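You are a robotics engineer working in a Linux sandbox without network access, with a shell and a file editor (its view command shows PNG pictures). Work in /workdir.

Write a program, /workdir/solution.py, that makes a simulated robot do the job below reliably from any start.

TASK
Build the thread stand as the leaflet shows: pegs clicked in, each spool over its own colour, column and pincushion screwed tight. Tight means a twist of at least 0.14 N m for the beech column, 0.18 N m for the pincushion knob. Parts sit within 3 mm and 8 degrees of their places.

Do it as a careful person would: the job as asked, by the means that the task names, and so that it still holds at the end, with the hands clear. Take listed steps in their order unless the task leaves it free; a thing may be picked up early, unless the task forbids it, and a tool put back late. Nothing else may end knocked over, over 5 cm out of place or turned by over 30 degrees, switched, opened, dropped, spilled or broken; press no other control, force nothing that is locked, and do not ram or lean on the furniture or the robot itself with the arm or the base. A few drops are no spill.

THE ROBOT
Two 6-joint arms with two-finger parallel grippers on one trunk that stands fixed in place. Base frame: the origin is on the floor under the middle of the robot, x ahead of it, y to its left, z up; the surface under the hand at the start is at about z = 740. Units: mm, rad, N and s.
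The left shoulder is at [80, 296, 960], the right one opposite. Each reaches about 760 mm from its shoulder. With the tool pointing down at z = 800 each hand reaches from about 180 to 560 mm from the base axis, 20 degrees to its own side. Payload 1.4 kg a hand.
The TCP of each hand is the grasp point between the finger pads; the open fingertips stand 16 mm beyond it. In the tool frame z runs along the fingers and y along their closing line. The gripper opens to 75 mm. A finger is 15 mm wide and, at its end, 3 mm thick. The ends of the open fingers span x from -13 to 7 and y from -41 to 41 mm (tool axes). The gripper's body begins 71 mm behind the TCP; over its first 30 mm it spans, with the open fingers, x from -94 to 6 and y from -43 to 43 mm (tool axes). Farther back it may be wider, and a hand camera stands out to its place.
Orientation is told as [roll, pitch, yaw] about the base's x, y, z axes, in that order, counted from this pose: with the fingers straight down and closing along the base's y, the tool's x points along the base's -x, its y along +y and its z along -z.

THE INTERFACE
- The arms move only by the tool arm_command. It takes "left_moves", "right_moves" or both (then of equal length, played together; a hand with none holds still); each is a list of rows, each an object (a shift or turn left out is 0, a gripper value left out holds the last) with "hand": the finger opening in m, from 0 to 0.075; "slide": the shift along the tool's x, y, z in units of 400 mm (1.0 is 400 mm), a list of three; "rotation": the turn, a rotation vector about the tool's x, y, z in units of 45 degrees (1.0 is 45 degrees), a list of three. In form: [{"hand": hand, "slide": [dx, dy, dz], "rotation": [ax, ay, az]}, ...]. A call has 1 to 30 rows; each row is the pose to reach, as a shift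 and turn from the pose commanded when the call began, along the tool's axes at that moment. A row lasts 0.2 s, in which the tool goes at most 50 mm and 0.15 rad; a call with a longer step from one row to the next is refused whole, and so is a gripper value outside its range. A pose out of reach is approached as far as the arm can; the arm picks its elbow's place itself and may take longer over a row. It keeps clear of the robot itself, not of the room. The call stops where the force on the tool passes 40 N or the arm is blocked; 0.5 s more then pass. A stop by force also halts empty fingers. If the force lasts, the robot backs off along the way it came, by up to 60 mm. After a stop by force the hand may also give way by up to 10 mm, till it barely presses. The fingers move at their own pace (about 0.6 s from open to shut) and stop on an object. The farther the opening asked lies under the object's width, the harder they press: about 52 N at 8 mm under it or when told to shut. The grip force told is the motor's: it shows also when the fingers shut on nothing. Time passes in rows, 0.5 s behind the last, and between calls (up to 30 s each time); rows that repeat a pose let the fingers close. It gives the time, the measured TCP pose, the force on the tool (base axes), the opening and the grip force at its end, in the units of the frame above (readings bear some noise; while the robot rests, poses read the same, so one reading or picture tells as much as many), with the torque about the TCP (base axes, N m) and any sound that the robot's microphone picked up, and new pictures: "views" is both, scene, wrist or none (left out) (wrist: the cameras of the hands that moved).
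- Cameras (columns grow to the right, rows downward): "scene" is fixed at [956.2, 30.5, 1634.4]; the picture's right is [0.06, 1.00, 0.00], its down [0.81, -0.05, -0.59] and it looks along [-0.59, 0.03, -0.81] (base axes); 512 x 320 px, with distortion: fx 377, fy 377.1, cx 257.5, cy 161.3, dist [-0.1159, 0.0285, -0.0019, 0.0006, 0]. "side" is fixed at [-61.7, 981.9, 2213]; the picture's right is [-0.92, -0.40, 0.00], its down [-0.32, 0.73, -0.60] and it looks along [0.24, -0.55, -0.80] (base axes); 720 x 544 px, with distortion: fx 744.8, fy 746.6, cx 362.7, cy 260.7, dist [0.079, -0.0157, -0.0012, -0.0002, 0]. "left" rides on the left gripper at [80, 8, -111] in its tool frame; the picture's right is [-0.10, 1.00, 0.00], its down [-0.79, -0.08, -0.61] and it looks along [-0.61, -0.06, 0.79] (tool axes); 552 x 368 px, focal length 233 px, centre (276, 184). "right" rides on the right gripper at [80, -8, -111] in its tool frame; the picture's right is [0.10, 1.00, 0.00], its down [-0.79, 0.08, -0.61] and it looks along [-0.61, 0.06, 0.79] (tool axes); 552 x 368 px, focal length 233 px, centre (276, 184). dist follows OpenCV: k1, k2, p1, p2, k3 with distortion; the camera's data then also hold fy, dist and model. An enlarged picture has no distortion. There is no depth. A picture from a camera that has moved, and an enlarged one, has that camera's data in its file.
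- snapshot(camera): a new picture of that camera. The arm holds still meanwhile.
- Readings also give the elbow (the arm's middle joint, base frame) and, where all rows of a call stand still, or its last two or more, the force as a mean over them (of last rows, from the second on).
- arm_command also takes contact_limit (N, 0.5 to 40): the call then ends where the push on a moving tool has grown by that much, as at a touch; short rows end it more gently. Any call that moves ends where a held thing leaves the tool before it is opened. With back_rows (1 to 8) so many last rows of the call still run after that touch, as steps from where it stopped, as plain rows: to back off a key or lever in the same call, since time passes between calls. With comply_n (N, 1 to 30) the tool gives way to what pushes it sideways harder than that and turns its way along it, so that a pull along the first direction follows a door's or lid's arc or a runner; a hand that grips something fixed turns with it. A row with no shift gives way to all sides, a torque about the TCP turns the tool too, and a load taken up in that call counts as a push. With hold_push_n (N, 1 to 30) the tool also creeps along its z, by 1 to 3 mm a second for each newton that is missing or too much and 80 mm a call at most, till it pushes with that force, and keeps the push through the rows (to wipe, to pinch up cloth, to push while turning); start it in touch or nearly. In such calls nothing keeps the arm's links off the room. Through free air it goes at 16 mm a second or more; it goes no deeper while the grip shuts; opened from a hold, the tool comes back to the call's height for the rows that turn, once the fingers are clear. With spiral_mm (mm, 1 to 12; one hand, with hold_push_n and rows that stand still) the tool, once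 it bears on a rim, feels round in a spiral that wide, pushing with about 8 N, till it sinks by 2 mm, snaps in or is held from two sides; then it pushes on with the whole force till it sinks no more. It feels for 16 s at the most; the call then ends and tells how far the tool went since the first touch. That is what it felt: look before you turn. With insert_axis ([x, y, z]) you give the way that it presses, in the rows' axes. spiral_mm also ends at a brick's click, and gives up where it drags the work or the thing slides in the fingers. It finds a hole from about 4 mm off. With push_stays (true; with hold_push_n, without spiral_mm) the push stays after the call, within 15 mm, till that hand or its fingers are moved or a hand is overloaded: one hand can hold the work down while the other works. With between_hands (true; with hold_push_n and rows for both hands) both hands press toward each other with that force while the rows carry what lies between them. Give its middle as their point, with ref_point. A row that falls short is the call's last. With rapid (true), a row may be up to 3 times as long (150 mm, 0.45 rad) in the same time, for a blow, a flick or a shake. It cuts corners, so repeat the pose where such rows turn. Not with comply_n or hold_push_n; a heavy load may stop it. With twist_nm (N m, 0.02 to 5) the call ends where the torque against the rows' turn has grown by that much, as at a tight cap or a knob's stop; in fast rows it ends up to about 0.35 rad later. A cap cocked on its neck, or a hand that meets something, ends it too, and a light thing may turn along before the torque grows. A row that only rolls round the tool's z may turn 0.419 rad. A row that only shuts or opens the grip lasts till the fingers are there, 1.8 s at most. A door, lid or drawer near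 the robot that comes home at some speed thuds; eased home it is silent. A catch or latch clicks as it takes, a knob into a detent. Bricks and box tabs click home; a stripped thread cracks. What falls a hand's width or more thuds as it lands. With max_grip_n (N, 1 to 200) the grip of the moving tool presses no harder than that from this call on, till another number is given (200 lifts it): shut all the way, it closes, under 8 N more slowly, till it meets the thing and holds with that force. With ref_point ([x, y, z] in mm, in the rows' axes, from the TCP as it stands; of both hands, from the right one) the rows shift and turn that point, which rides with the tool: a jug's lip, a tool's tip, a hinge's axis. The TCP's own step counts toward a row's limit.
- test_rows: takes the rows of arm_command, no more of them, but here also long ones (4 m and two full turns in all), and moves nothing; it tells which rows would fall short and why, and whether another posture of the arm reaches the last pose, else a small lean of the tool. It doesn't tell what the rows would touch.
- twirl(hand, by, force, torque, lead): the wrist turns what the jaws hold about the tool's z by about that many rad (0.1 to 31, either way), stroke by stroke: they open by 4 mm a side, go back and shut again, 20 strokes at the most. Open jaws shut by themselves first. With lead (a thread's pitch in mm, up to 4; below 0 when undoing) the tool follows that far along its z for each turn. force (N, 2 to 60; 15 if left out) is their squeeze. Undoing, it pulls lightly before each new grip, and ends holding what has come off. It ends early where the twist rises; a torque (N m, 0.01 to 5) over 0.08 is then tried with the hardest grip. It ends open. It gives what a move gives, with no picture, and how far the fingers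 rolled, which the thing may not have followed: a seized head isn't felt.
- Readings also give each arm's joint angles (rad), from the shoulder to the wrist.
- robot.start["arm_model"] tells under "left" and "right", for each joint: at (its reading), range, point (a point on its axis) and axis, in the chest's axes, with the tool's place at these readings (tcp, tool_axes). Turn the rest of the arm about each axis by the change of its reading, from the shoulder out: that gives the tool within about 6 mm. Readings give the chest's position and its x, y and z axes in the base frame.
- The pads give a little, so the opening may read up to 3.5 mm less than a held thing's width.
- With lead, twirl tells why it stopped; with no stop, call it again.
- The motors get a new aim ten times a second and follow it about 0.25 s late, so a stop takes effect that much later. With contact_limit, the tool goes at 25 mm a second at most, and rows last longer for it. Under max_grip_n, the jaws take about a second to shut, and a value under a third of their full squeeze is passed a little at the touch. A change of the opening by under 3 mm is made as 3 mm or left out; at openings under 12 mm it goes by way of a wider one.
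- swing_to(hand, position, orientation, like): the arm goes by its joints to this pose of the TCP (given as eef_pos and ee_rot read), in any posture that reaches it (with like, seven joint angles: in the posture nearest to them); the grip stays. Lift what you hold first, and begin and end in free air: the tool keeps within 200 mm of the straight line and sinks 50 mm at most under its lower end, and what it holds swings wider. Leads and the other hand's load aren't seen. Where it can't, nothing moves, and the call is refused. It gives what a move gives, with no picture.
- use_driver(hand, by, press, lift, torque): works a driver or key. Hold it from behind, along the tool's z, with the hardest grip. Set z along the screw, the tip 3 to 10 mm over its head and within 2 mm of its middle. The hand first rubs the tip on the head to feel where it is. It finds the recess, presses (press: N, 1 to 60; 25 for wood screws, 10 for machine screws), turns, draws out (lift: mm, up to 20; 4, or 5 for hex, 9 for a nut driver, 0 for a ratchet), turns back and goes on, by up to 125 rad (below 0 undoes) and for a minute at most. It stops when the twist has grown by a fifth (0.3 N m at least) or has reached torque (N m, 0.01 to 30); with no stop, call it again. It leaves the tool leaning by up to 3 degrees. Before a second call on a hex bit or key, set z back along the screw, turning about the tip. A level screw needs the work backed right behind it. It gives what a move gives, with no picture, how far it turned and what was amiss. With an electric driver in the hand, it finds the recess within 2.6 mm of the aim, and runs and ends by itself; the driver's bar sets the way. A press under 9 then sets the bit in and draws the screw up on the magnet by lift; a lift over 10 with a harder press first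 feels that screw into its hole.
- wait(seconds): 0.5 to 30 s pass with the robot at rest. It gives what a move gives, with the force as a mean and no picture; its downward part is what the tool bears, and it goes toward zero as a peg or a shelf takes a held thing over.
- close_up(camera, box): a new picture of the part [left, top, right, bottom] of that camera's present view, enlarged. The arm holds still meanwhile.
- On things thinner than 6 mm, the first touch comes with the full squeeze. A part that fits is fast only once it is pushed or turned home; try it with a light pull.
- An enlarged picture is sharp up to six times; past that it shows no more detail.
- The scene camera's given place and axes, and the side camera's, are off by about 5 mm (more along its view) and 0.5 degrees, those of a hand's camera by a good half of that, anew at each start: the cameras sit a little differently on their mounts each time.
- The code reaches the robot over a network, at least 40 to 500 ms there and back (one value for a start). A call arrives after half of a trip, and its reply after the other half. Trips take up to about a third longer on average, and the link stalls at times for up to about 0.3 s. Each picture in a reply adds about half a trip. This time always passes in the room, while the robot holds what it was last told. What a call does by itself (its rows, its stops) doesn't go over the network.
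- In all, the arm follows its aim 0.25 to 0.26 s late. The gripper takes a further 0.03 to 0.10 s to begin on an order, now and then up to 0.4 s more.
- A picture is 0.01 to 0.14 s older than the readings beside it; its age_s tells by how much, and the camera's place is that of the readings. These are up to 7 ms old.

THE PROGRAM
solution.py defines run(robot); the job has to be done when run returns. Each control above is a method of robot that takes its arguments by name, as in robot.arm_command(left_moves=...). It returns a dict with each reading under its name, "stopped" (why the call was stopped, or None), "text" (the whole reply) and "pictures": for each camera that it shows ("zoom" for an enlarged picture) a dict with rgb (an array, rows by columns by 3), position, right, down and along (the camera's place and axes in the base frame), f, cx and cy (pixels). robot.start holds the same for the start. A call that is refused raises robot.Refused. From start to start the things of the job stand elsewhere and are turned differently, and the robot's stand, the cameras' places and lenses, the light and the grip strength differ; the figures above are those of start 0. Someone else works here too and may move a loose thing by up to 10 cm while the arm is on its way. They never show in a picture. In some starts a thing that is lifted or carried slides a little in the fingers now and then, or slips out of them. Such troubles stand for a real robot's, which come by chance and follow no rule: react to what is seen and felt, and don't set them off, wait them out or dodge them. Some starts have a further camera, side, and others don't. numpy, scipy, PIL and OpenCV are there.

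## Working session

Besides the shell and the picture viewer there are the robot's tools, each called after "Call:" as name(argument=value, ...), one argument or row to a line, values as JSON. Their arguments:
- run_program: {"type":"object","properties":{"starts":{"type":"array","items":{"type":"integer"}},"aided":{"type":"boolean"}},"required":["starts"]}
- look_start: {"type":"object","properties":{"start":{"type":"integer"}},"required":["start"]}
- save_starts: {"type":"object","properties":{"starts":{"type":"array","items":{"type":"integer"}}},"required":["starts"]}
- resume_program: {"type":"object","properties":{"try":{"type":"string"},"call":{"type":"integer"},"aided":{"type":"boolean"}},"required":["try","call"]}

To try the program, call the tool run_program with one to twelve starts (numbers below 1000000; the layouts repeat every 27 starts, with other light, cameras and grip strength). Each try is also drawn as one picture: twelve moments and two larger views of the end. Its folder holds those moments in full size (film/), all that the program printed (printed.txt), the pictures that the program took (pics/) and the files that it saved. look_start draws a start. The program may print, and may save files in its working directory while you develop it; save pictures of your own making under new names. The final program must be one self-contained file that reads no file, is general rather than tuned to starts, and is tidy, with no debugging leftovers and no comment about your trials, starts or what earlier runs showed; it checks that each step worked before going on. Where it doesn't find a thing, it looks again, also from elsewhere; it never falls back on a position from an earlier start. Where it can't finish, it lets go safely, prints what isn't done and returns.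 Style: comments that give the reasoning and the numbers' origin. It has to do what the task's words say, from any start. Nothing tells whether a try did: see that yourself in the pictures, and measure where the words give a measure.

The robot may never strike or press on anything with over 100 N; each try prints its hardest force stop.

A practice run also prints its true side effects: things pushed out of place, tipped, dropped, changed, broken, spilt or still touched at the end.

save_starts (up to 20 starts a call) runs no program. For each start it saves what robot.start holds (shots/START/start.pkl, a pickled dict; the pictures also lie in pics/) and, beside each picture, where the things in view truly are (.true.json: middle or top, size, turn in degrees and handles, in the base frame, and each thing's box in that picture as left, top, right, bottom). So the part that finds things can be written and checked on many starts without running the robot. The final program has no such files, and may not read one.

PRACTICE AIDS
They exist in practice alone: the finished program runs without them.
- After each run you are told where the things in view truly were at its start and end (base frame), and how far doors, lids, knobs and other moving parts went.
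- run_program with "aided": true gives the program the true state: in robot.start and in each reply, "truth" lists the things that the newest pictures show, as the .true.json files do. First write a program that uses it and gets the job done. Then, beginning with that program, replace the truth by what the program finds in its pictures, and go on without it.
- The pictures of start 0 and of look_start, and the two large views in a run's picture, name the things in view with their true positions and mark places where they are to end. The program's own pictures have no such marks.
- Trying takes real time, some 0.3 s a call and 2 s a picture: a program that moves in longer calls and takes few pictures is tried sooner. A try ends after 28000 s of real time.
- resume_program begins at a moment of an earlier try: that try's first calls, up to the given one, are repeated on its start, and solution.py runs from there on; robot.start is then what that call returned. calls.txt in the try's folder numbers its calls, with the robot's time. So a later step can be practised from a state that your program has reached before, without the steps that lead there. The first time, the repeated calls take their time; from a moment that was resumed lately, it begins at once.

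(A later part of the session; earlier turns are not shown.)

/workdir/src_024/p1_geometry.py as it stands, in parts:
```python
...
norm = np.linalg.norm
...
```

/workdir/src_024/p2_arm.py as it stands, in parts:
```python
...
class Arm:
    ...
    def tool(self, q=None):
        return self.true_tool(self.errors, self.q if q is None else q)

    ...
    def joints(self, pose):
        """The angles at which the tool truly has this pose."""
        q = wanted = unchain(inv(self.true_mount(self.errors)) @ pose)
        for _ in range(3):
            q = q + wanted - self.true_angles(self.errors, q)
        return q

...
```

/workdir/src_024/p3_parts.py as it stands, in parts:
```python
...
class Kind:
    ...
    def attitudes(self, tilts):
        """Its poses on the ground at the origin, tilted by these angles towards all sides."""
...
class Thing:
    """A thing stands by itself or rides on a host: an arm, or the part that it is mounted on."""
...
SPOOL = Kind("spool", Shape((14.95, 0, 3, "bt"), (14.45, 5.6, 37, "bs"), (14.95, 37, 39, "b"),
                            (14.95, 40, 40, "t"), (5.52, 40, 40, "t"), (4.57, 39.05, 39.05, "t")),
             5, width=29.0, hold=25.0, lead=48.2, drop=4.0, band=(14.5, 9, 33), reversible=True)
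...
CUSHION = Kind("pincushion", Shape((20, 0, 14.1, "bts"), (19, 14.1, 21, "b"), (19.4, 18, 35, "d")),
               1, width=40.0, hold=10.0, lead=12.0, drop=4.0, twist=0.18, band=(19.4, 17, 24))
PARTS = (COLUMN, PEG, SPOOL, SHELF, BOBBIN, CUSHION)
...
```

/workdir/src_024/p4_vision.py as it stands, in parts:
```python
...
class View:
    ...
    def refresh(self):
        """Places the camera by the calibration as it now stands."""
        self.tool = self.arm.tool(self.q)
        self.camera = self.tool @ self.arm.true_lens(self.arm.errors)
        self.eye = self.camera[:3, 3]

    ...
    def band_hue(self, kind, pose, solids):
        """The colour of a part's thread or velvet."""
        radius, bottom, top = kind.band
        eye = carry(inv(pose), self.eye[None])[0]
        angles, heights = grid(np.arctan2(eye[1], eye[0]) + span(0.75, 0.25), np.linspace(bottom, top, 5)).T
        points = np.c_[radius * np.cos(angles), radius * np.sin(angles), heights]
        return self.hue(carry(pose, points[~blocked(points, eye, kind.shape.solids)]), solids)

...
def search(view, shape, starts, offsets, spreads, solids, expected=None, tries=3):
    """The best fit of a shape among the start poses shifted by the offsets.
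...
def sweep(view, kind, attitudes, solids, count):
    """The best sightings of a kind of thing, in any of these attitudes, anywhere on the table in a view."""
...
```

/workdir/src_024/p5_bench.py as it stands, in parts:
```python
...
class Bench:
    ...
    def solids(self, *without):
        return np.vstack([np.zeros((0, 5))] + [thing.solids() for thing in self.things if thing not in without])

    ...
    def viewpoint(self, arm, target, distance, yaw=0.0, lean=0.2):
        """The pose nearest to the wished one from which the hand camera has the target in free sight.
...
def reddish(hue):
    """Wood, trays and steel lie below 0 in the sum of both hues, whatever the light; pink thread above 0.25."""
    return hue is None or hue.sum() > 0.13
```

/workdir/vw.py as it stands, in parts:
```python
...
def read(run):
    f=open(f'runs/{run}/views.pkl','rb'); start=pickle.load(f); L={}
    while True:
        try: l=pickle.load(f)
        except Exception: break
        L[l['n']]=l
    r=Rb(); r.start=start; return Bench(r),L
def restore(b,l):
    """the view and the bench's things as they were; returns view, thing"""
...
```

View /workdir/v/m.png

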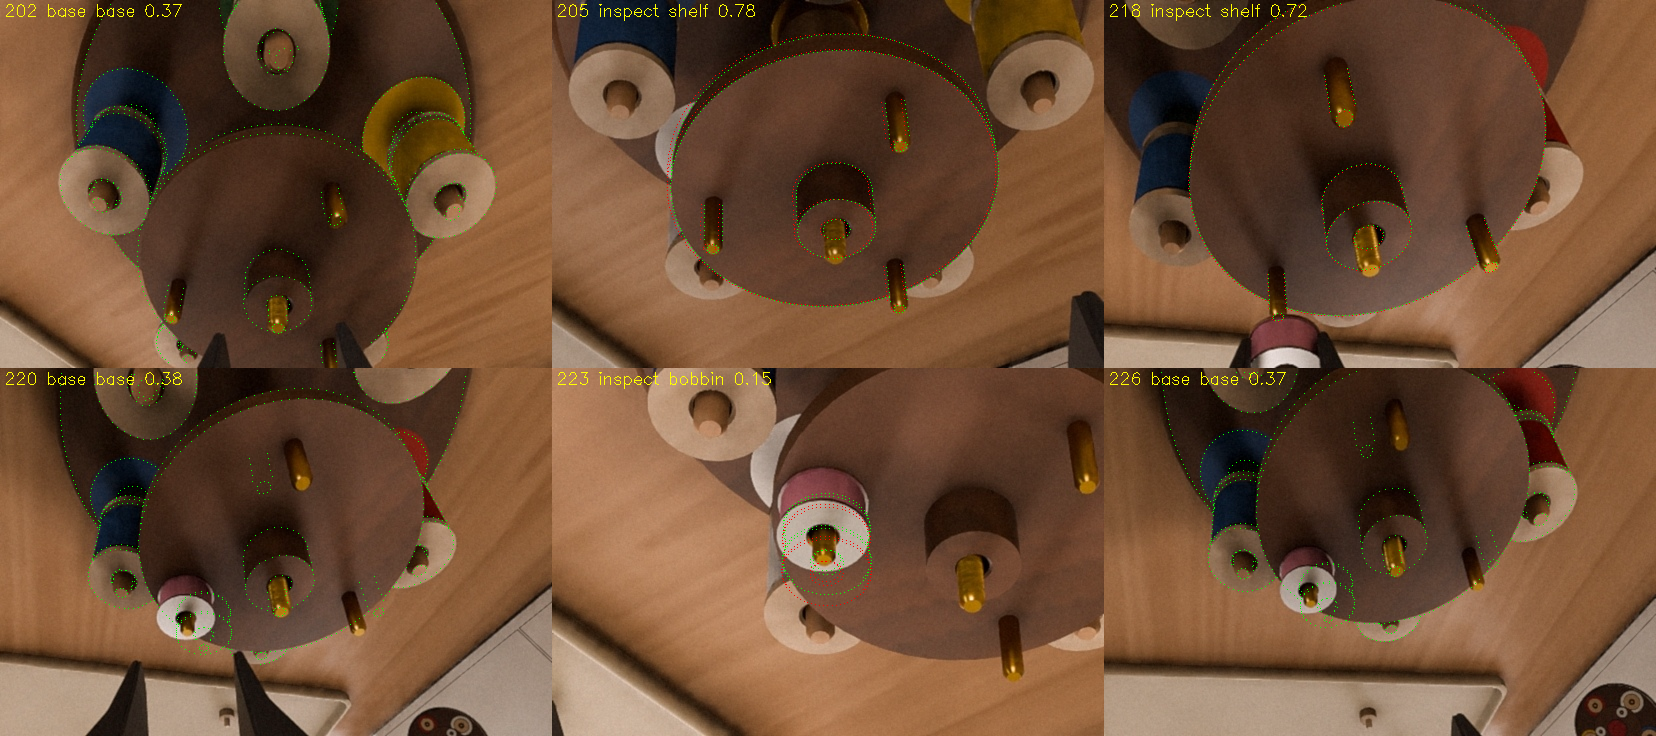

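```bash
cd /workdir && for r in 0 1 7 12; do echo == $r; grep -E "PLAN|lowered|coaxed|MISSED|excess|slid" runs/024_start$r/notes.txt | awk '/PLAN/{printf "\n%s:",$2; next} /excess/{printf " E%.1f",$2; next} /MISSED/{printf " MISS\n     "; next} {match($0,/\[[^]]*\]/); s=substr($0,RSTART,RLENGTH); gsub(/ +/," ",s); printf " %s%s",substr($1,1,1),s}' | grep -v "^[a-z]*:$" | cut -c1-150; echo; done
```

```text
== 0

column: l[-1.3 -0.7 -1.1] c[ 0.4 -0.7 -9.8] s[-0.1 -0.1 3.9] E0.7
peg: l[-1.8 -1.1 -1.1] c[-2.3 -1.3 -0.6] MISS
      l[-0.7 0.7 -0.5] c[ 0.5 -0.5 -3.9] E1.3
peg: l[-0.7 0. -0.8] c[ 2.3 0.8 -4.4] E0.9
peg: l[-0.2 1.1 -1.7] c[ 0.1 0.5 -3.3] E1.5
peg: l[-1. -1. -0.3] c[-0.7 0.4 0.2] MISS
      l[-0.7 -0.2 -0.9] c[ 1. 1.1 -4.8] E0.9
peg: l[-0.2 0.2 -0.5] c[ 0.6 0.5 -3.1] E0.5
spool: l[-1.5 -0.1 2.5] c[ -3.2 -4.4 -13.6] s[-2.9 -1.6 4.1] E0.5
spool: l[-1.7 -0.4 -3.6] c[ -3.7 2.9 -12.8] s[-2.2 1.4 3.3] E0.0 E0.4
spool: l[-2.1 0.3 0.3] c[ 0.6 -0.1 0.5] MISS
      l[-0. -1.6 -2.3] c[ -3.2 -0.9 -18.3] s[-0.6 -3. 2.4] E-0.7
spool: l[ 0.9 -0.2 0.2] c[ -4. -1.1 -13.3] s[-2.4 -0.9 7. ] c[-0.6 -1.3 0.4] E-0.2
spool: l[ 0.2 -2.5 -4.9] s[-0.8 -1.3 3.8] E-0.2
shelf: l[-0.7 0.3 -1.8] c[ 0.8 1.7 -12.3] s[0. 0.2 1.1] E-0.5
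bobbin: l[-1.2 1.2 -3.9] c[ -9. 7.8 -15.7] s[-8.8 6.6 2.6] E0.0 E0.0 E0.0 E0.0 E0.0 E0.0 E0.0 E0.0 E0.0 E0.0 E0.0 E0.0 E0.0 E0.0 E0.0 E0.0 E0.0 E0.0 E

== 1

column: l[-0.8 0.2 -1.1] c[ 1.1 -1. -10.2] s[ 0.6 -0.5 3.7] E0.8
peg: l[-0.2 -0.2 0.5] c[ 1.4 -0.3 -4.2] E4.0 E1.0
peg: l[-1.4 0.6 0.4] c[-0.2 1.1 0.8] MISS
      l[-3.5 1.3 -0.4] c[-3.3 -0.4 -0.2] MISS
      l[-3.6 1.6 -0.3] c[-2.3 2.8 -0.3] MISS
      l[-3. 1.3 0.2] c[-2.2 1. -0.2] MISS
      l[-1.4 0.1 -1.1] c[ 0.6 0.2 -5.2] E0.3
peg: l[-1. 0.7 0.3] c[ 2.2 0.4 -2.5] E0.4
peg: l[-1.9 0.6 0.5] c[-1.4 1.6 0.4] MISS
      l[-0.8 -0.5 -0.6] c[ 1.8 -0.2 -2.6] E0.6
peg: l[-1.4 -0.5 -1.4] c[-0.6 -1. -2.8] E1.1
spool: l[-1.6 0.5 -6.1] s[-1.9 -0.5 1.4] E0.4
spool: l[-1.5 -0.8 -6.3] s[-1.1 -1. 1.5] E0.3
spool: l[-2.1 -1.6 -2.4] c[ -2.4 -3.1 -17.4] s[-3.9 -0.4 5.4] E0.4
spool: l[-1.4 0.5 -2.5] c[ -2.1 -0.7 -13.2] s[-3.6 0.1 5.9] E0.5
spool: l[-0.5 1.2 -0.2] c[ -1.7 -1.7 -12.7] s[-2.3 -0.7 4.9] E0.4
shelf: l[-0.2 0.2 -7.9] s[-0.3 0.6 -1. ] E-0.0
bobbin: l[ 0.1 -1.5 -1.7] c[ -2. -14.3 -18.7] s[ -3.5 -13.9 -0.5] E0.0 E0.0 E0.0
bobbin: l[-0.9 0.3 -4.6] s[ 3.7 1.6 11. ] c[ 4.4 2.6 11.5] E2.1
bobbin: l[ 0.6 -1.4 -1.4] c[-11.8 -6.4 -19.2]
bobbin: l[-1. -0.8 -5.1] s[-1.4 -1.6 2. ] E-0.3

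== 7

column: l[-0.3 1.1 -0.7] c[-0.3 1. -9.7] s[-0.2 0.8 4.6] E1.0
peg: l[ 0.1 1.1 -1.5] c[ 1. 0.6 -5.1] E0.8
peg: l[-0.4 1.5 -1.1] c[-0.5 0.2 -3.2] E0.6
peg: l[-0.9 -0.7 -0.6] c[ 0.7 0.6 -4.3] E0.3
peg: l[-0.4 0.8 -1.2] c[-0. -1. -5.5] E0.6

== 12

column: l[-1.5 -0. -3.4] c[-1.6 0.8 -8.3] s[-1.3 1.4 6.7] E0.7
peg: l[-1.6 -0.6 -1.4] c[-0.6 -1. -3. ] E0.6
peg: l[-1.6 0.1 -1.5] c[-0.4 0.1 -3.1] E0.8
peg: l[-1.1 -0.7 -1.1] c[-0.9 -0.6 -5.3] E0.2
peg: l[-1.5 0.5 -0.7] c[-0.2 -0.5 -4.8] E0.1
peg: l[-1.6 0. -1.7] c[-1. -1. -4.7] E0.8
spool: l[-1.9 -0.4 -2. ] c[ -3.9 -0.3 -16. ] s[-0.1 -1.3 0.5] E-0.1
spool: l[-1.7 -0.6 -6. ] s[ 0.6 -1.8 3.3] E0.1
spool: E0.3
spool: l[-1. -1. -3.] c[-0.7 0.7 -9. ] s[ 0.3 -0.1 2.2] E-0.3
spool: l[-2.2 -0.8 -4.5] s[-0.5 -0.2 3.8] E0.2
spool: l[-1.5 -1. -2.6] c[ -2.5 1.3 -10.2] s[-0.5 0.6 2.6] E0.8
shelf: l[-0.7 0.7 -3.3] c[ 0.1 -0. -13.6] s[0.1 2.3 2.6] E-0.2
bobbin: l[-0.7 -0.4 -3.1] c[ -7. -2.1 -13.3]
bobbin: l[-1.4 -0.7 -4.6] s[1.3 1. 6.3] E0.0 E0.0 E0.0
```

```bash
cd /workdir && awk '/PLAN peg/{n++} n==2' runs/024_start1/notes.txt | sed 's/np.float64//g' | cut -c1-125 | head -64
```

```text
PLAN peg call 271 t=536 real 756 [((0.4), 'left', (0.0)), ((0.4), 'left', 10), ((0.8), 'left', 20), ((0.8), 'left', 20)]
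     #66 spot peg sup 0.71 cov 1.00 [-0.3 -3.7 -0.3] [ 0.1  0.1 -0. ] T(410 238 780 y-88 t0)
      new slots peg True
   down [-1.1  0.5 -0.7] [-0.1  0.2  0.4]
     #67 spot peg sup 0.81 cov 1.00 [-1.6  1.3  0.6] [ 0.2  0.5 -3.2] T(410 238 780 y-88 t0)
   aimed [ 0.1 -0.8 -0.9] [-0.1  0.2  3.6]
   shut peg 6.8
     #68 held peg sup 0.73 cov 0.44 [-0.6 -0.2 -0.9] [-0.1 -0.5 -0.2] T(410 238 813 y-89 t0)
     #69 held peg sup 0.73 cov 0.44 [-0. -0. -0.] [-0.  0.  0.] T(559 84 833 y-105 t2)
     #70 base base sup 0.71 cov 0.68 [-2.4 -2.5 -0.5] [ 0.1  0.1 -0.3] T(505 45 760 y-86 t0)
   line_up aside 3.1 tilt 0.7 height 24.8
     #71 held peg sup 0.79 cov 0.44 [ 0.  -0.  -0.1] [-0.   0.3 -0. ] T(551 85 816 y-105 t0)
     #72 base base sup 0.71 cov 0.71 [-1.3 -0.5 -0.8] [ 0.2  0.1 -0.3] T(505 45 760 y-86 t0)
   line_up aside 3.0 tilt 0.3 height 7.3
   aimed [-0.2  1.2]
     #73 held peg sup 0.70 cov 0.44 [-0.  0. -0.] [ 0.  0. -0.] T(551 83 814 y-105 t1)
     #74 base base sup 0.71 cov 0.70 [ 1.5  1.2 -0.6] [0.1 0.1 0.3] T(505 45 760 y-86 t0)
   line_up aside 3.7 tilt 0.1 height 5.2
   aimed [ 0.1 -0.5]
     #75 held peg sup 0.79 cov 0.44 [-0.2  0.  -0.1] [ 0.  -0.2  0.1] T(553 84 816 y-102 t1)
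     #76 base base sup 0.71 cov 0.69 [ 0.5  0.7 -0.2] [0.  0.1 0.1] T(505 45 760 y-86 t0)
   line_up aside 0.6 tilt 0.2 height 6.9
   aimed [0.1 0.5]
   lowered [-1.4  0.6  0.4] [-13.9   6.7   2.1]
   coaxed [-0.2  1.1  0.8] [-12.5   4.    4.2]
   MISSED (0, 0)
     #77 held peg sup 0.83 cov 0.44 [ 0.4  0.  -0.3] [0. 1. 0.] T(551 86 819 y-100 t1)
     #78 base base sup 0.71 cov 0.71 [-1.1 -1.1  0.4] [ 0.1  0.  -0.2] T(505 45 760 y-86 t0)
   line_up aside 4.6 tilt 1.4 height 10.0
   aimed [ 0.3 -0.3]
     #79 held peg sup 0.72 cov 0.44 [0. 0. 0.] [ 0. -0. -0.] T(553 84 816 y-100 t0)
     #80 base base sup 0.71 cov 0.69 [0.6 0.5 0. ] [0.  0.  0.1] T(505 45 760 y-86 t0)
   line_up aside 0.6 tilt 1.2 height 7.2
   aimed [-0.4  0.3]
   lowered [-3.5  1.3 -0.4] [-4.   1.7  3.2]
   coaxed [-3.3 -0.4 -0.2] [-8.8  2.9  4.9]
   MISSED (0, 0)
     #81 held peg sup 0.77 cov 0.44 [-0.1  0.   0.2] [ 0.  -0.2  0. ] T(547 87 818 y-100 t1)
     #82 base base sup 0.71 cov 0.74 [-0.  -0.6 -0.3] [ 0.1 -0.1 -0. ] T(505 45 760 y-86 t0)
   line_up aside 8.2 tilt 1.0 height 9.1
     #83 held peg sup 0.78 cov 0.44 [ 0. -0.  0.] [-0. -0.  0.] T(551 85 815 y-100 t1)
     #84 base base sup 0.70 cov 0.71 [ 0.9 -0.3 -1.1] [0.  0.1 0. ] T(505 45 760 y-86 t0)
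   line_up aside 1.6 tilt 0.4 height 5.8
   aimed [0.  0.4]
   lowered [-3.6  1.6 -0.3] [-7.9  2.9  3.3]
   coaxed [-2.3  2.8 -0.3] [ 0.5 -0.4  6.1]
   MISSED (0, 0)
     #85 held peg sup 0.75 cov 0.44 [-0.2 -0.   0.1] [ 0.  -0.6  0.1] T(544 88 818 y-100 t1)
     #86 base base sup 0.71 cov 0.75 [ 0.1  1.1 -0.3] [0.1 0.2 0.2] T(505 45 760 y-86 t0)
   line_up aside 9.8 tilt 0.5 height 9.4
     #87 held peg sup 0.80 cov 0.44 [ 0. -0.  0.] [-0. -0.  0.] T(552 86 819 y-100 t1)
     #88 base base sup 0.71 cov 0.70 [-0.4 -0.7  0.4] [ 0.   0.1 -0.2] T(505 45 760 y-86 t0)
   line_up aside 1.9 tilt 0.5 height 10.5
   aimed [0.2 0.2]
   lowered [-3.   1.3  0.2] [-9.3  4.1  3.3]
   coaxed [-2.2  1.  -0.2] [ 1.7 -0.9  7.2]
   MISSED (1.5, 0)
     #89 held peg sup 0.73 cov 0.44 [-0. -0.  0.] [-0. -0.  0.] T(546 88 821 y-100 t1)
     #90 base base sup 0.70 cov 0.74 [1.2 0.6 0.3] [0.  0.  0.2] T(505 45 760 y-86 t0)
   line_up aside 12.3 tilt 1.2 height 12.2
     #91 held peg sup 0.69 cov 0.44 [-0. -0.  0.] [-0. -0.  0.] T(556 85 815 y-100 t1)
     #92 base base sup 0.71 cov 0.68 [-1.8 -1.2  0.4] [ 0.  -0.  -0.2] T(505 45 760 y-86 t0)
   line_up aside 2.7 tilt 0.7 height 6.1
   aimed [-0.5  0.1]
```

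```bash
cd /workdir && grep -E "spot peg|confirm|hunted|SETBACK|found peg" runs/024_start7/notes.txt | cut -c1-135 | head -36; grep -n -B3 -A3 -m1 "no way there" runs/024_start1/notes.txt | cut -c1-200; tail -3 runs/024_start1/texts.txt | cut -c1-500
```

```text
found peg [368.8 402.6 747.3] T(354 407 780 y-92 t0)
found peg [363.3 313.6 747. ] T(351 317 780 y-92 t0)
found peg [282.3 363.6 746.7] T(273 365 780 y-92 t0)
found peg [287.2 450.1 746.5] T(276 450 780 y-92 t0)
found peg [475.6 442.1 746.8] T(354 407 780 y-92 t0)
     #49 spot peg sup 0.07 cov 1.00 [20.8 18.8  0.2] [ 0.1  0.1 -0. ] T(354 407 780 y-92 t0)
     #51 confirm peg sup 0.37 cov 1.00 [ 18.1 -74.5  -1.2] [  4.1 -16.1 179.1] T(354 407 780 y-92 t0)
     #52 confirm peg sup 0.36 cov 1.00 [ 23.  -76.3  -3.8] [  -2.7    9.2 -178. ] T(354 407 780 y-92 t0)
     #54 confirm peg sup 0.35 cov 1.00 [ 46.4 -25.2 -12.7] [ -62.7   35.3 -137.1] T(354 407 780 y-92 t0)
     #55 confirm peg sup 0.32 cov 1.00 [-3.8 -2.5 -2.1] [0.3 0.1 1.8] T(354 407 780 y-92 t0)
     #56 confirm peg sup 0.35 cov 1.00 [-10.3  51.  -14.4] [ -2.7  66.7 130.8] T(354 407 780 y-92 t0)
     #57 confirm peg sup 0.39 cov 1.00 [ 0.6  1.7 -5. ] [ 1.6  0.2 -2.1] T(354 407 780 y-92 t0)
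     #67 confirm peg sup 0.26 cov 1.00 [ 11.   20.3 -10.1] [ 7.4 49.9 45. ] T(354 407 780 y-92 t0)
     #68 confirm peg sup 0.17 cov 1.00 [-27.4  52.5 -12.8] [-23.7  64.6 101.8] T(354 407 780 y-92 t0)
     #69 confirm peg sup 0.35 cov 1.00 [ 3.1  1.5 -3.9] [-1.9  0.8 -4.9] T(354 407 780 y-92 t0)
     #70 confirm peg sup 0.33 cov 1.00 [  5.4 -75.8  -5.2] [  -7.1    5.6 -170. ] T(354 407 780 y-92 t0)
     #71 confirm peg sup 0.27 cov 1.00 [32.8 52.4 -4.1] [  -0.2   -1.2 -133.8] T(269 280 780 y-92 t0)
     #72 confirm peg sup 0.27 cov 1.00 [ 38.6  40.6 -13. ] [ -61.3  -79.1 -134.2] T(269 280 780 y-92 t0)
     #82 confirm peg sup 0.44 cov 1.00 [ 51.5  17.8 -13.3] [ 68.3  26.7 152.6] T(351 317 780 y-92 t0)
     #83 confirm peg sup 0.45 cov 1.00 [ 36.2  40.5 -11.8] [ -46.   -43.9 -135. ] T(351 317 780 y-92 t0)
hunted peg [677.  -94.  746.2] 49.10487038304234 T(351 317 780 y-92 t0)
SETBACK the peg has turned up elsewhere call 276 t=715 real 1017
     #84 spot peg sup 0.68 cov 1.00 [-2.7 -0.3 -1. ] [-0.1  0.4 -3.2] T(354 407 780 y-92 t0)
     #85 spot peg sup 0.74 cov 1.00 [ 1.1  1.4 -0.5] [ 0.   0.2 -0. ] T(354 407 780 y-92 t0)
     #94 spot peg sup 0.67 cov 1.00 [ 0.6 -2.6 -0.7] [0.  0.2 0. ] T(276 450 780 y-92 t0)
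     #95 spot peg sup 0.71 cov 1.00 [ 0.7 -0.4 -0.7] [ 0.   0.1 -0. ] T(276 450 780 y-92 t0)
     #96 spot peg sup 0.76 cov 1.00 [ 0.7 -0.  -0.3] [-0.   0.2  0. ] T(276 450 780 y-92 t0)
     #105 spot peg sup 0.68 cov 1.00 [ 2.4 -2.5 -1.4] [0.1 0.3 0.1] T(273 365 780 y-92 t0)
     #106 spot peg sup 0.79 cov 1.00 [ 0.6  1.1 -0.8] [-0.1  0.5  0.2] T(273 365 780 y-92 t0)
     #117 spot peg sup 0.65 cov 1.00 [-1.6 -1.3 -0.9] [0.3 0.1 4.3] T(351 317 780 y-92 t0)
     #118 spot peg sup 0.77 cov 1.00 [ 1.4  0.2 -0.9] [0.  0.3 0. ] T(351 317 780 y-92 t0)
     #127 spot peg sup 0.22 cov 1.00 [16.4 20.6 -0.8] [-1.6 -0.2 -1. ] T(426 42 798 y-84 t0)
     #129 confirm peg sup 0.41 cov 1.00 [-13.9 -32.8 -15.3] [-24.6 -47.   49.3] T(426 42 798 y-84 t0)
     #130 confirm peg sup 0.31 cov 1.00 [ 52.  -33.8 -12.4] [-57.2  22.6 -99. ] T(426 42 798 y-84 t0)
     #131 confirm peg sup 0.23 cov 1.00 [ 37.5 -16.2 -12.2] [ 48.3 -28.6 113.7] T(426 42 798 y-84 t0)
     #132 confirm peg sup 0.45 cov 1.00 [16.5  1.6 -4.2] [ 1.  -1.6 16.9] T(426 42 798 y-84 t0)
606-SETBACK no bobbin can be found call 971 t=1900 real 2935
607-     #389 confirm bobbin sup 0.30 cov 1.00 [-5.4 -7.  -6.7] [-0.   2.8 -1.4] T(488 12 849 y131 t0)
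608-SETBACK no bobbin can be found call 1051 t=2221 real 3402
609:SETBACK it found no way there; nothing moved call 1052 t=2221 real 3402
610-SETBACK it found no way there; nothing moved call 1053 t=2221 real 3402
611-SETBACK it found no way there; nothing moved call 1054 t=2221 real 3403
612-SETBACK it found no way there; nothing moved call 1055 t=2221 real 3403
1049 3399.6 arm_command [30] t=2218.4 None | 
1050 3400.3 close_up [] t=None None | 
1051 3402.2 arm_command [11] t=2220.7 None | right hand out of reach, approached as far as the arm can: row 7 (row 7: the arm would meet the robot's body; short by 3.0 mm and 0.052 rad)
```

```bash
cd /workdir
cat > s5.py <<'E'
"""replay of the survey: qualities of true and false candidates"""
from vw import *
import time
NAMES = dict(base='base', column='column', peg='peg', spool='cotton', shelf='shelf', bobbin='pink', pincushion='cushion')
def setup(run):
    b,L=read(run); ks=[k for k,l in L.items() if l['tag']=='survey' and k<32]
    last={L[k]['side']:L[k]['errors'] for k in ks}; views=[]
    for k in ks: L[k]['errors']=last[L[k]['side']]; views.append(restore(b,L[k])[0])
    T=b.arms[0].robot.start['truth']; return b,L,views,T
def label(b,T,t):
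    off=b.base.place-[x for x in T if 'base' in x['name']][0]['centre']
    d=[(norm((np.array(x['centre'])+off-t.middle)[:2]),i) for i,x in enumerate(T)]; d,i=min(d)
    return (i if NAMES[t.kind.name] in T[i]['name'] else 'on-'+T[i]['name'].split()[-1]) if d<38 else 'bg'
if __name__=='__main__':
  for run in sys.argv[1:]:
    b,L,views,T=setup(run); found=[]; solids=b.solids(); t0=time.time()
    for vi,view in enumerate(views):
        view.refresh()
        for kind in PARTS:
            for s in sweep(view,kind,kind.attitudes([0.0]),solids,kind.count+2):
                hue=view.band_hue(kind,s.pose,solids) if kind.band else None
                if s.quality>0.25 and (kind is SPOOL or reddish(hue)): found.append((s.quality,Thing(kind,s.pose),vi))
    print(run,len(views),round(time.time()-t0),end=': ')
    for kind in PARTS[:-1]:
        best={}
        for q,t,vi in found:
            if t.kind is kind: k=label(b,T,t); best[k]=max(best.get(k,0),q)
        print(kind.name,*sorted('%d'%(100*q) for k,q in best.items() if isinstance(k,int)),*['(%s %d)'%(k,100*q) for k,q in best.items() if not isinstance(k,int) and q>.3],end=' | ')
    print('cush',*['%d'%(100*q) for q,t,_ in found if t.kind is CUSHION])
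E
grep "^found\|hunted" runs/024_start7/notes.txt | head -20 | cut -c1-100; (python3 s5.py 024_start{0,1,7,12} 021_start{2,3,4} > v/a.txt & python3 s5.py 021_start{5,6,8,9,10,18} > v/b.txt; wait; cat v/a.txt v/b.txt)
```

```text
found bobbin [ 385.2 -280.2  743.2] T(376 -271 750 y136 t0)
found column [493.4 432.5 742.8] T(475 438 796 y-92 t0)
found shelf [469.7 302.4 743.2] T(456 309 757 y-72 t0)
found peg [368.8 402.6 747.3] T(354 407 780 y-92 t0)
found bobbin [ 316.4 -258.2  743.4] T(308 -251 750 y-13 t0)
found yellow spool [ 468.9 -160.   744. ] T(458 -153 764 y-91 t0)
found peg [363.3 313.6 747. ] T(351 317 780 y-92 t0)
found peg [282.3 363.6 746.7] T(273 365 780 y-92 t0)
found bobbin [ 452.3 -118.4  742.8] T(445 -111 750 y-19 t0)
found pincushion [ 446.7 -336.3  742.9] 
found red spool [ 325.8 -189.4  743.2] T(316 -182 764 y-92 t0)
found blue spool [ 301.1 -323.1  743.4] T(294 -315 764 y133 t0)
found green spool [ 359.1 -331.5  743.6] T(350 -324 764 y-23 t0)
found peg [287.2 450.1 746.5] T(276 450 780 y-92 t0)
found white spool [ 261.7 -214.4  743.7] T(253 -208 764 y100 t0)
found peg [475.6 442.1 746.8] T(354 407 780 y-92 t0)
hunted peg [677.  -94.  746.2] 49.10487038304234 T(351 317 780 y-92 t0)
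hunted peg [ 704.6 -112.7  747.5] 46.03347683181009 T(426 42 798 y-84 t0)
hunted peg [688.2  66.5 759.5] 103.60987287236769 T(426 42 798 y-84 t0)
024_start0 18 37: column 60 (on-spool 35) | peg 56 61 65 68 71 (bg 35) (on-column 40) | spool 57 60 65 66 73 (bg 30) (on-column 32) | shelf 66 | bobbin 59 67 67 (bg 37) | cush 53 30 56 25
024_start1 18 31: column 60 (on-spool 31) (bg 31) | peg 53 63 63 64 65 (bg 40) (on-column 36) | spool 49 54 58 66 67 (on-column 32) | shelf 80 | bobbin 55 63 64 | cush 46 49 55 31
024_start7 18 32: column 67 | peg 35 47 60 63 64 (bg 42) (on-column 37) | spool 47 52 54 54 65 (bg 33) (on-column 35) | shelf 71 | bobbin 60 68 70 | cush 29 57
024_start12 18 32: column 64 (bg 30) | peg 54 61 61 65 66 (bg 38) (on-spool 32) (on-column 43) | spool 44 51 51 52 63 (bg 35) (on-column 37) | shelf 81 | bobbin 57 65 (bg 32) | cush 49 52 27
021_start2 0 0: column | peg | spool | shelf | bobbin | cush
021_start3 0 0: column | peg | spool | shelf | bobbin | cush
021_start4 0 0: column | peg | spool | shelf | bobbin | cush
021_start5 0 0: column | peg | spool | shelf | bobbin | cush
021_start6 0 0: column | peg | spool | shelf | bobbin | cush
021_start8 0 0: column | peg | spool | shelf | bobbin | cush
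021_start9 0 0: column | peg | spool | shelf | bobbin | cush
021_start10 18 34: column 48 | peg 53 60 61 68 69 (bg 38) (on-column 37) | spool 40 42 43 44 48 (on-column 31) (bg 30) | shelf 75 | bobbin 48 60 | cush 30 29 37 28 42
021_start18 0 0: column | peg | spool | shelf | bobbin | cush
```

```bash
cd /workdir && cat > st.py <<'E'
import sys,re,glob,numpy as np,collections
D=collections.defaultdict(list)
for p in sys.argv[1:]:
  for f in glob.glob(f'runs/{p}*/notes.txt'):
    for l in open(f):
        m=re.search(r'#\d+ (\w+) (?:\w+ )?(\w+) sup ([\d.]+) cov ([\d.]+)',l)
        if m: D[m[1],m[2]].append(float(m[3]))
for k in sorted(D): print(*k,len(D[k]),*np.percentile(D[k],[0,5,15,50,95]).round(2))
E
python3 st.py 024; python3 vw.py 024_start7 83 57 132 69
```

```text
base base 349 0.34 0.38 0.5 0.66 0.78
confirm bobbin 11 0.06 0.06 0.14 0.3 0.58
confirm peg 21 0.17 0.23 0.27 0.35 0.47
find base 32 0.49 0.5 0.5 0.51 0.76
held bobbin 38 0.3 0.38 0.52 0.56 0.74
held column 13 0.51 0.56 0.61 0.68 0.72
held peg 86 0.52 0.56 0.6 0.7 0.82
held shelf 11 0.64 0.64 0.66 0.69 0.76
held spool 56 0.52 0.58 0.6 0.64 0.72
inspect bobbin 32 0.07 0.1 0.12 0.14 0.26
inspect column 4 0.65 0.66 0.67 0.7 0.73
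inspect peg 61 0.29 0.56 0.65 0.73 0.79
inspect shelf 20 0.63 0.66 0.67 0.71 0.78
inspect spool 16 0.32 0.35 0.39 0.46 0.62
spot bobbin 14 0.48 0.49 0.61 0.7 0.73
spot column 9 0.57 0.57 0.58 0.61 0.71
spot peg 49 0.07 0.42 0.65 0.71 0.81
spot shelf 7 0.67 0.68 0.7 0.76 0.81
spot spool 34 0.57 0.64 0.67 0.7 0.75
(368, 552, 3)
```

View /workdir/v/m.png

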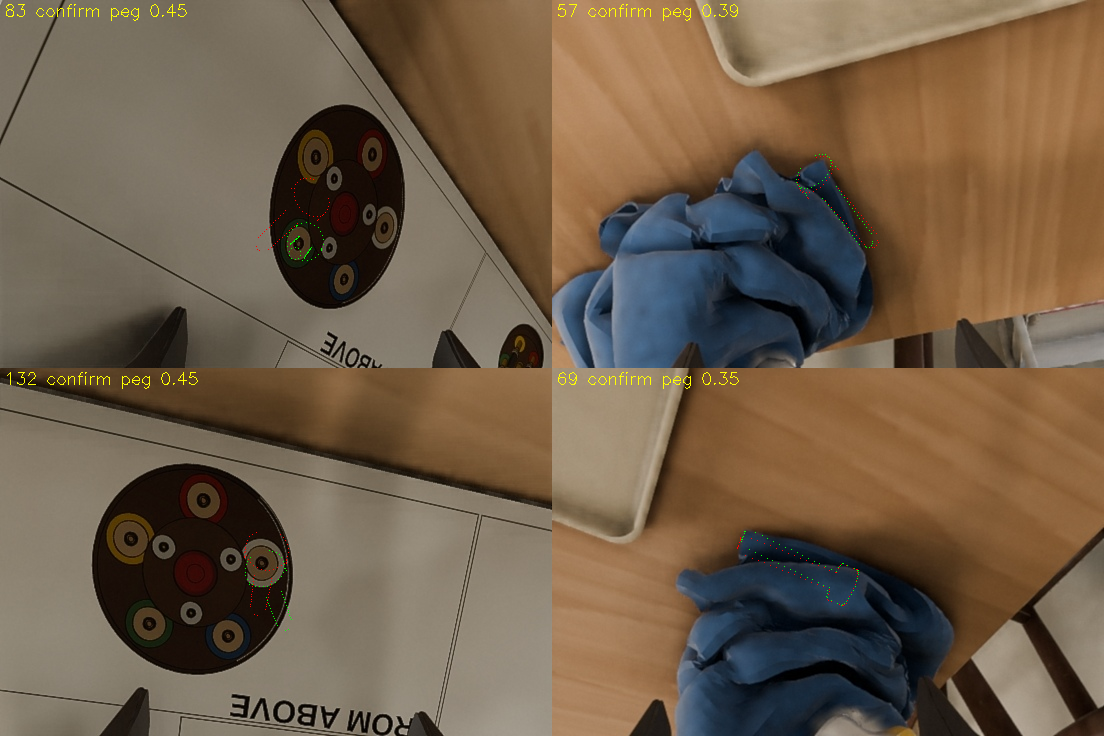

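View /workdir/runs/024_start1/film.png

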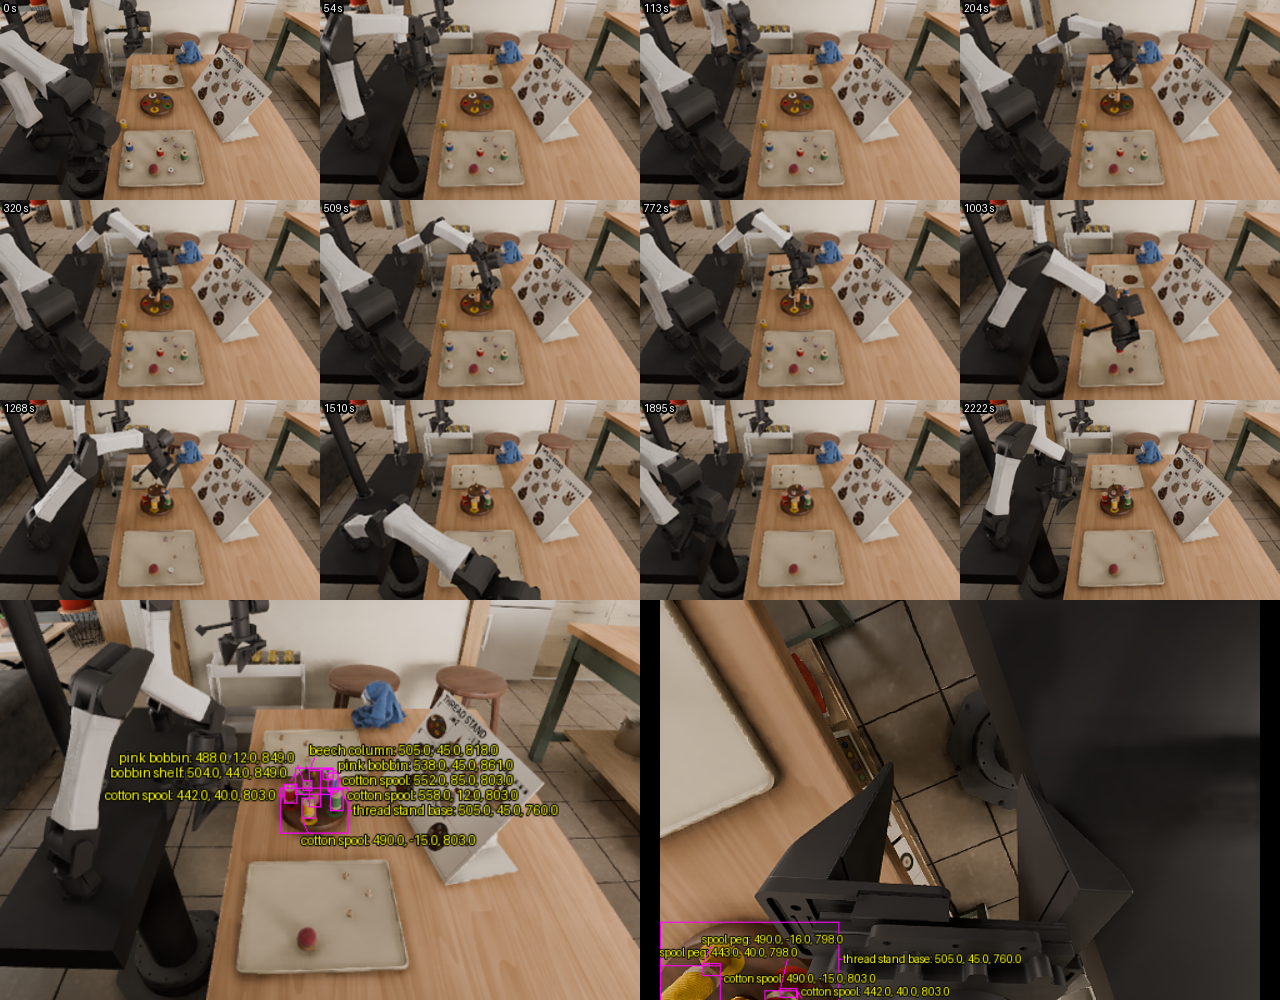

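```bash
cd /workdir
grep -H "inspect.* \(spool\|peg\) sup 0.[23]" runs/024_*/notes.txt | cut -c6-140;  grep -H "inspect bobbin sup 0.[2-9]\|held bobbin sup 0.[34]" runs/024_*/notes.txt | cut -c6-140; python3 - <<'E'
from vw import *
b,L=read('024_start1'); l=L[max(L)]; v,_=restore(b,l); print(l['tag'],l['side'],l['q'].round(2),v.tool[:3,3].round())
a=v.arm
for tg in ((430,-290),(280,-90),(280,-290),(280,-490)):
    T=b.viewpoint(a,np.array([*tg,744.]),360,0.9,0.25); print(T[:3,3].round(),a.joints(T).round(2))
E
grep -c . runs/024_start1/texts.txt; grep "out of reach" runs/024_*/texts.txt | cut -c1-250
```

```text
024_start0/notes.txt:     #143 inspect yellow spool sup 0.32 cov 0.93 [0.3 0.5 0.1] [-1.2 -0.6 38.7] T(460 141 803 y150 t1)
024_start0/notes.txt:     #191 inspect blue spool sup 0.36 cov 0.95 [ 0.6  0.1 -0.2] [ 0.4 -0.3  7.7] T(394 42 803 y-86 t0)
024_start1/notes.txt:     #135 inspect peg sup 0.39 cov 1.00 [-0.2  0.1  1.1] [-0.   0.2  9.1] T(443 40 798 y141 t0)
024_start1/notes.txt:     #191 inspect red spool sup 0.39 cov 0.95 [-0.5 -0.2  0.5] [ 0.3 -1.6 11.4] T(442 40 803 y-113 t1)
024_start12/notes.txt:     #139 inspect peg sup 0.29 cov 0.76 [-0.1 -0.3 -0. ] [-0.2  0.6  9.2] T(285 -53 798 y-147 t0)
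024_start1/notes.txt:     #292 inspect bobbin sup 0.36 cov 0.91 [-0.4  1.6  2.1] [  0.2  -0.7 -11.8] T(537 33 849 y-144 t0)
024_start1/notes.txt:     #314 inspect bobbin sup 0.51 cov 0.79 [ 0.2  0.2 -0.3] [  0.2  -0.3 -16.5] T(488 12 849 y131 t0)
024_start12/notes.txt:     #227 held bobbin sup 0.30 cov 0.66 [-0.1  0.  -3.2] [ 0.  -2.3  0.2] T(325 32 884 y-20 t8)
024_start12/notes.txt:     #230 held bobbin sup 0.38 cov 0.78 [-7.3  0.1 12.5] [ -0.3 -24.2  -1.6] T(271 -109 995 y-43 t22)
024_start12/notes.txt:     #231 held bobbin sup 0.38 cov 0.78 [ 0. -0.  0.] [-0. -0. -0.] T(325 35 902 y39 t20)
024_start12/notes.txt:     #234 held bobbin sup 0.39 cov 0.78 [ 0. -0.  0.] [-0. -0. -0.] T(321 30 890 y39 t20)
024_start12/notes.txt:     #237 held bobbin sup 0.38 cov 0.78 [ 0. -0.  0.] [-0. -0. -0.] T(319 29 889 y38 t19)
confirm right [ 0.9   0.61  1.73  1.23  0.02 -0.04] [222. -99. 845.]
[ 367. -362.  958.] [-0.21  0.09  1.79  1.15  0.27  1.13]
[ 281. -185.  958.] [ 0.47 -0.14  2.02  1.17  0.28  1.18]
[ 243. -378.  958.] [-0.44 -0.29  2.13  1.35  0.29  1.69]
[ 274. -485.  978.] [-0.54  0.17  1.67  1.39 -0.08  0.88]
1051
runs/024_start1/texts.txt:1051 3402.2 arm_command [11] t=2220.7 None | right hand out of reach, approached as far as the arm can: row 7 (row 7: the arm would meet the robot's body; short by 3.0 mm and 0.052 rad)
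runs/024_start7/texts.txt:410 1331.0 arm_command [30] t=983.9 None | right hand out of reach, approached as far as the arm can: row 18 (row 18: the arm can't take that pose from this posture; short by 11.0 mm and 0.017 rad)
```

```bash
cd /workdir && python3 vw.py 024_start0 143 191 024_start12 139 227 230 024_start1 314; awk '/PLAN bobbin/{f=1} f' runs/024_start12/notes.txt | grep -v "orient\|inspect shelf" | head -52 | sed 's/np.float64//g' | cut -c1-125 | grep -v "base base sup 0.[4-9]"
```

```text
(368, 552, 3)
PLAN bobbin call 542 t=1086 real 1469 [((1.2), 'right', (0.0)), ((1.2), 'right', (0.0)), ((1.3), 'right', (0.0))]
     #190 spot bobbin sup 0.49 cov 1.00 [ 3.7 -0.4  0.5] [ 0.2 -0.5  0.1] T(339 -299 750 y-127 t0)
      new slots bobbin True
     #191 spot bobbin sup 0.48 cov 1.00 [-0.5  0.3  0.5] [ 0.2 -0.5  0. ] T(339 -299 750 y-127 t0)
   down [-0.5  0.7 -0.2] [-0.2 -0.2  0.1]
     #192 spot bobbin sup 0.62 cov 1.00 [0.2 0.5 0.2] [ 0.4 -0.2 -0.1] T(339 -299 750 y-127 t0)
   aimed [-0.8  0.2 -0.3] [-0.2 -0.2  0. ]
   shut bobbin 19.8
     #193 held bobbin sup 0.58 cov 0.74 [0.1 0.  0.2] [0. 0. 0.] T(339 -298 781 y-127 t0)
     #194 held bobbin sup 0.54 cov 0.74 [0. 0. 0.] [ 0. -0. -0.] T(325 36 891 y-18 t3)
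   line_up aside 3.1 tilt 0.5 height 22.2
     #197 held bobbin sup 0.54 cov 0.74 [-0.4  0.   0.2] [ 0.  -1.4  0.3] T(323 34 878 y-18 t1)
   line_up aside 2.2 tilt 1.6 height 8.8
   aimed [0.4 0.4]
   lowered [-0.7 -0.4 -3.1] [-2.6 -6.1  1.3]
   coaxed [ -7.   -2.1 -13.3] [-1.2 -2.3  2.7]
     #200 base base sup 0.36 cov 0.65 [-1.2  0.2  0.1] [ 0.1 -0.   0. ] T(321 -3 760 y-36 t0)
     #201 find base sup 0.51 cov 0.94 [ 0.7  1.  -1.4] [ 1.4 -0.2 -0.1] T(321 -3 760 y-36 t0)
SETBACK the base has been found again call 573 t=1151 real 1567
PLAN bobbin call 573 t=1151 real 1567 [((0.9), 'right', None), ((0.9), 'right', None), ((1.0), 'right', None)]
     #202 held bobbin sup 0.54 cov 0.75 [ 0.4 -0.   0. ] [ 0.   2.1 -1.2] T(271 -104 1001 y-60 t17)
     #203 held bobbin sup 0.53 cov 0.73 [-0.  0. -0.] [ 0.  0. -0.] T(323 33 885 y-26 t2)
     #204 base base sup 0.35 cov 0.59 [-0.1  0.4  0.7] [ 0.4 -0.4  0.1] T(321 -3 760 y-36 t0)
     #205 find base sup 0.49 cov 0.94 [-0.8  1.9 -0.2] [ 1.3 -0.1  0.2] T(321 -3 760 y-36 t0)
SETBACK the base has been found again call 580 t=1168 real 1593
PLAN bobbin call 580 t=1168 real 1593 [((0.8), 'right', None), ((0.9), 'right', None), ((1.0), 'right', None)]
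     #206 held bobbin sup 0.56 cov 0.72 [ 0.2  0.  -0.1] [0.  0.8 0.3] T(272 -103 1000 y-57 t16)
     #207 held bobbin sup 0.55 cov 0.73 [ 0. -0.  0.] [-0. -0. -0.] T(321 36 885 y-45 t3)
     #208 base base sup 0.35 cov 0.55 [ 1.3 -1.8  0.6] [ 0.8 -0.3 -0.6] T(321 -3 760 y-36 t0)
     #209 find base sup 0.51 cov 0.94 [ 1.4  0.5 -0.2] [ 1.3 -0.1 -0. ] T(321 -3 760 y-36 t0)
SETBACK the base has been found again call 587 t=1184 real 1617
PLAN bobbin call 587 t=1184 real 1617 [((0.9), 'right', None), ((0.9), 'right', None), ((1.0), 'right', None)]
     #210 held bobbin sup 0.54 cov 0.73 [-0.  0. -0.] [-0. -0.  0.] T(272 -103 999 y-57 t16)
     #211 held bobbin sup 0.55 cov 0.73 [ 0. -0.  0.] [ 0. -0. -0.] T(322 36 883 y-45 t3)
     #212 base base sup 0.34 cov 0.53 [-0.2  0.1  0.7] [-0.1 -0.4  0.2] T(321 -3 760 y-36 t0)
     #213 find base sup 0.50 cov 0.92 [ 0.7 -0.1 -0. ] [ 1.2 -0.1  0.1] T(321 -3 760 y-36 t0)
SETBACK the base has been found again call 594 t=1201 real 1640
PLAN bobbin call 594 t=1201 real 1640 [((0.9), 'right', None), ((0.9), 'right', None), ((1.0), 'right', None)]
     #214 held bobbin sup 0.56 cov 0.72 [ 0. -0. -0.] [-0.  -0.3 -0.1] T(272 -105 998 y-57 t16)
     #215 held bobbin sup 0.51 cov 0.73 [0. 0. 0.] [ 0. -0. -0.] T(321 33 877 y-35 t2)
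     #216 base base sup 0.36 cov 0.52 [-0.4 -0.2  0.9] [ 0.  -0.3  0.1] T(321 -3 760 y-36 t0)
     #217 find base sup 0.50 cov 0.93 [-0.3  1.2  0. ] [ 1.2 -0.   0.2] T(321 -3 760 y-36 t0)
SETBACK the base has been found again call 601 t=1218 real 1665
PLAN bobbin call 601 t=1218 real 1665 [((0.9), 'right', None), ((0.9), 'right', None), ((1.0), 'right', None)]
     #218 held bobbin sup 0.53 cov 0.73 [-0.  0. -0.] [ 0.  0. -0.] T(272 -105 998 y-57 t16)
     #219 held bobbin sup 0.52 cov 0.73 [0. 0. 0.] [ 0. -0. -0.] T(322 36 883 y-35 t2)
     #220 base base sup 0.36 cov 0.54 [-1.1  0.8  0.7] [ 0.  -0.2  0.2] T(321 -3 760 y-36 t0)
     #221 find base sup 0.50 cov 0.94 [-0.1  1.2 -0.4] [ 1.1 -0.   0.1] T(321 -3 760 y-36 t0)
SETBACK the base has been found again call 608 t=1235 real 1690
PLAN bobbin call 609 t=1238 real 1694 [((0.9), 'right', None), ((0.9), 'right', None), ((1.0), 'right', None)]
```

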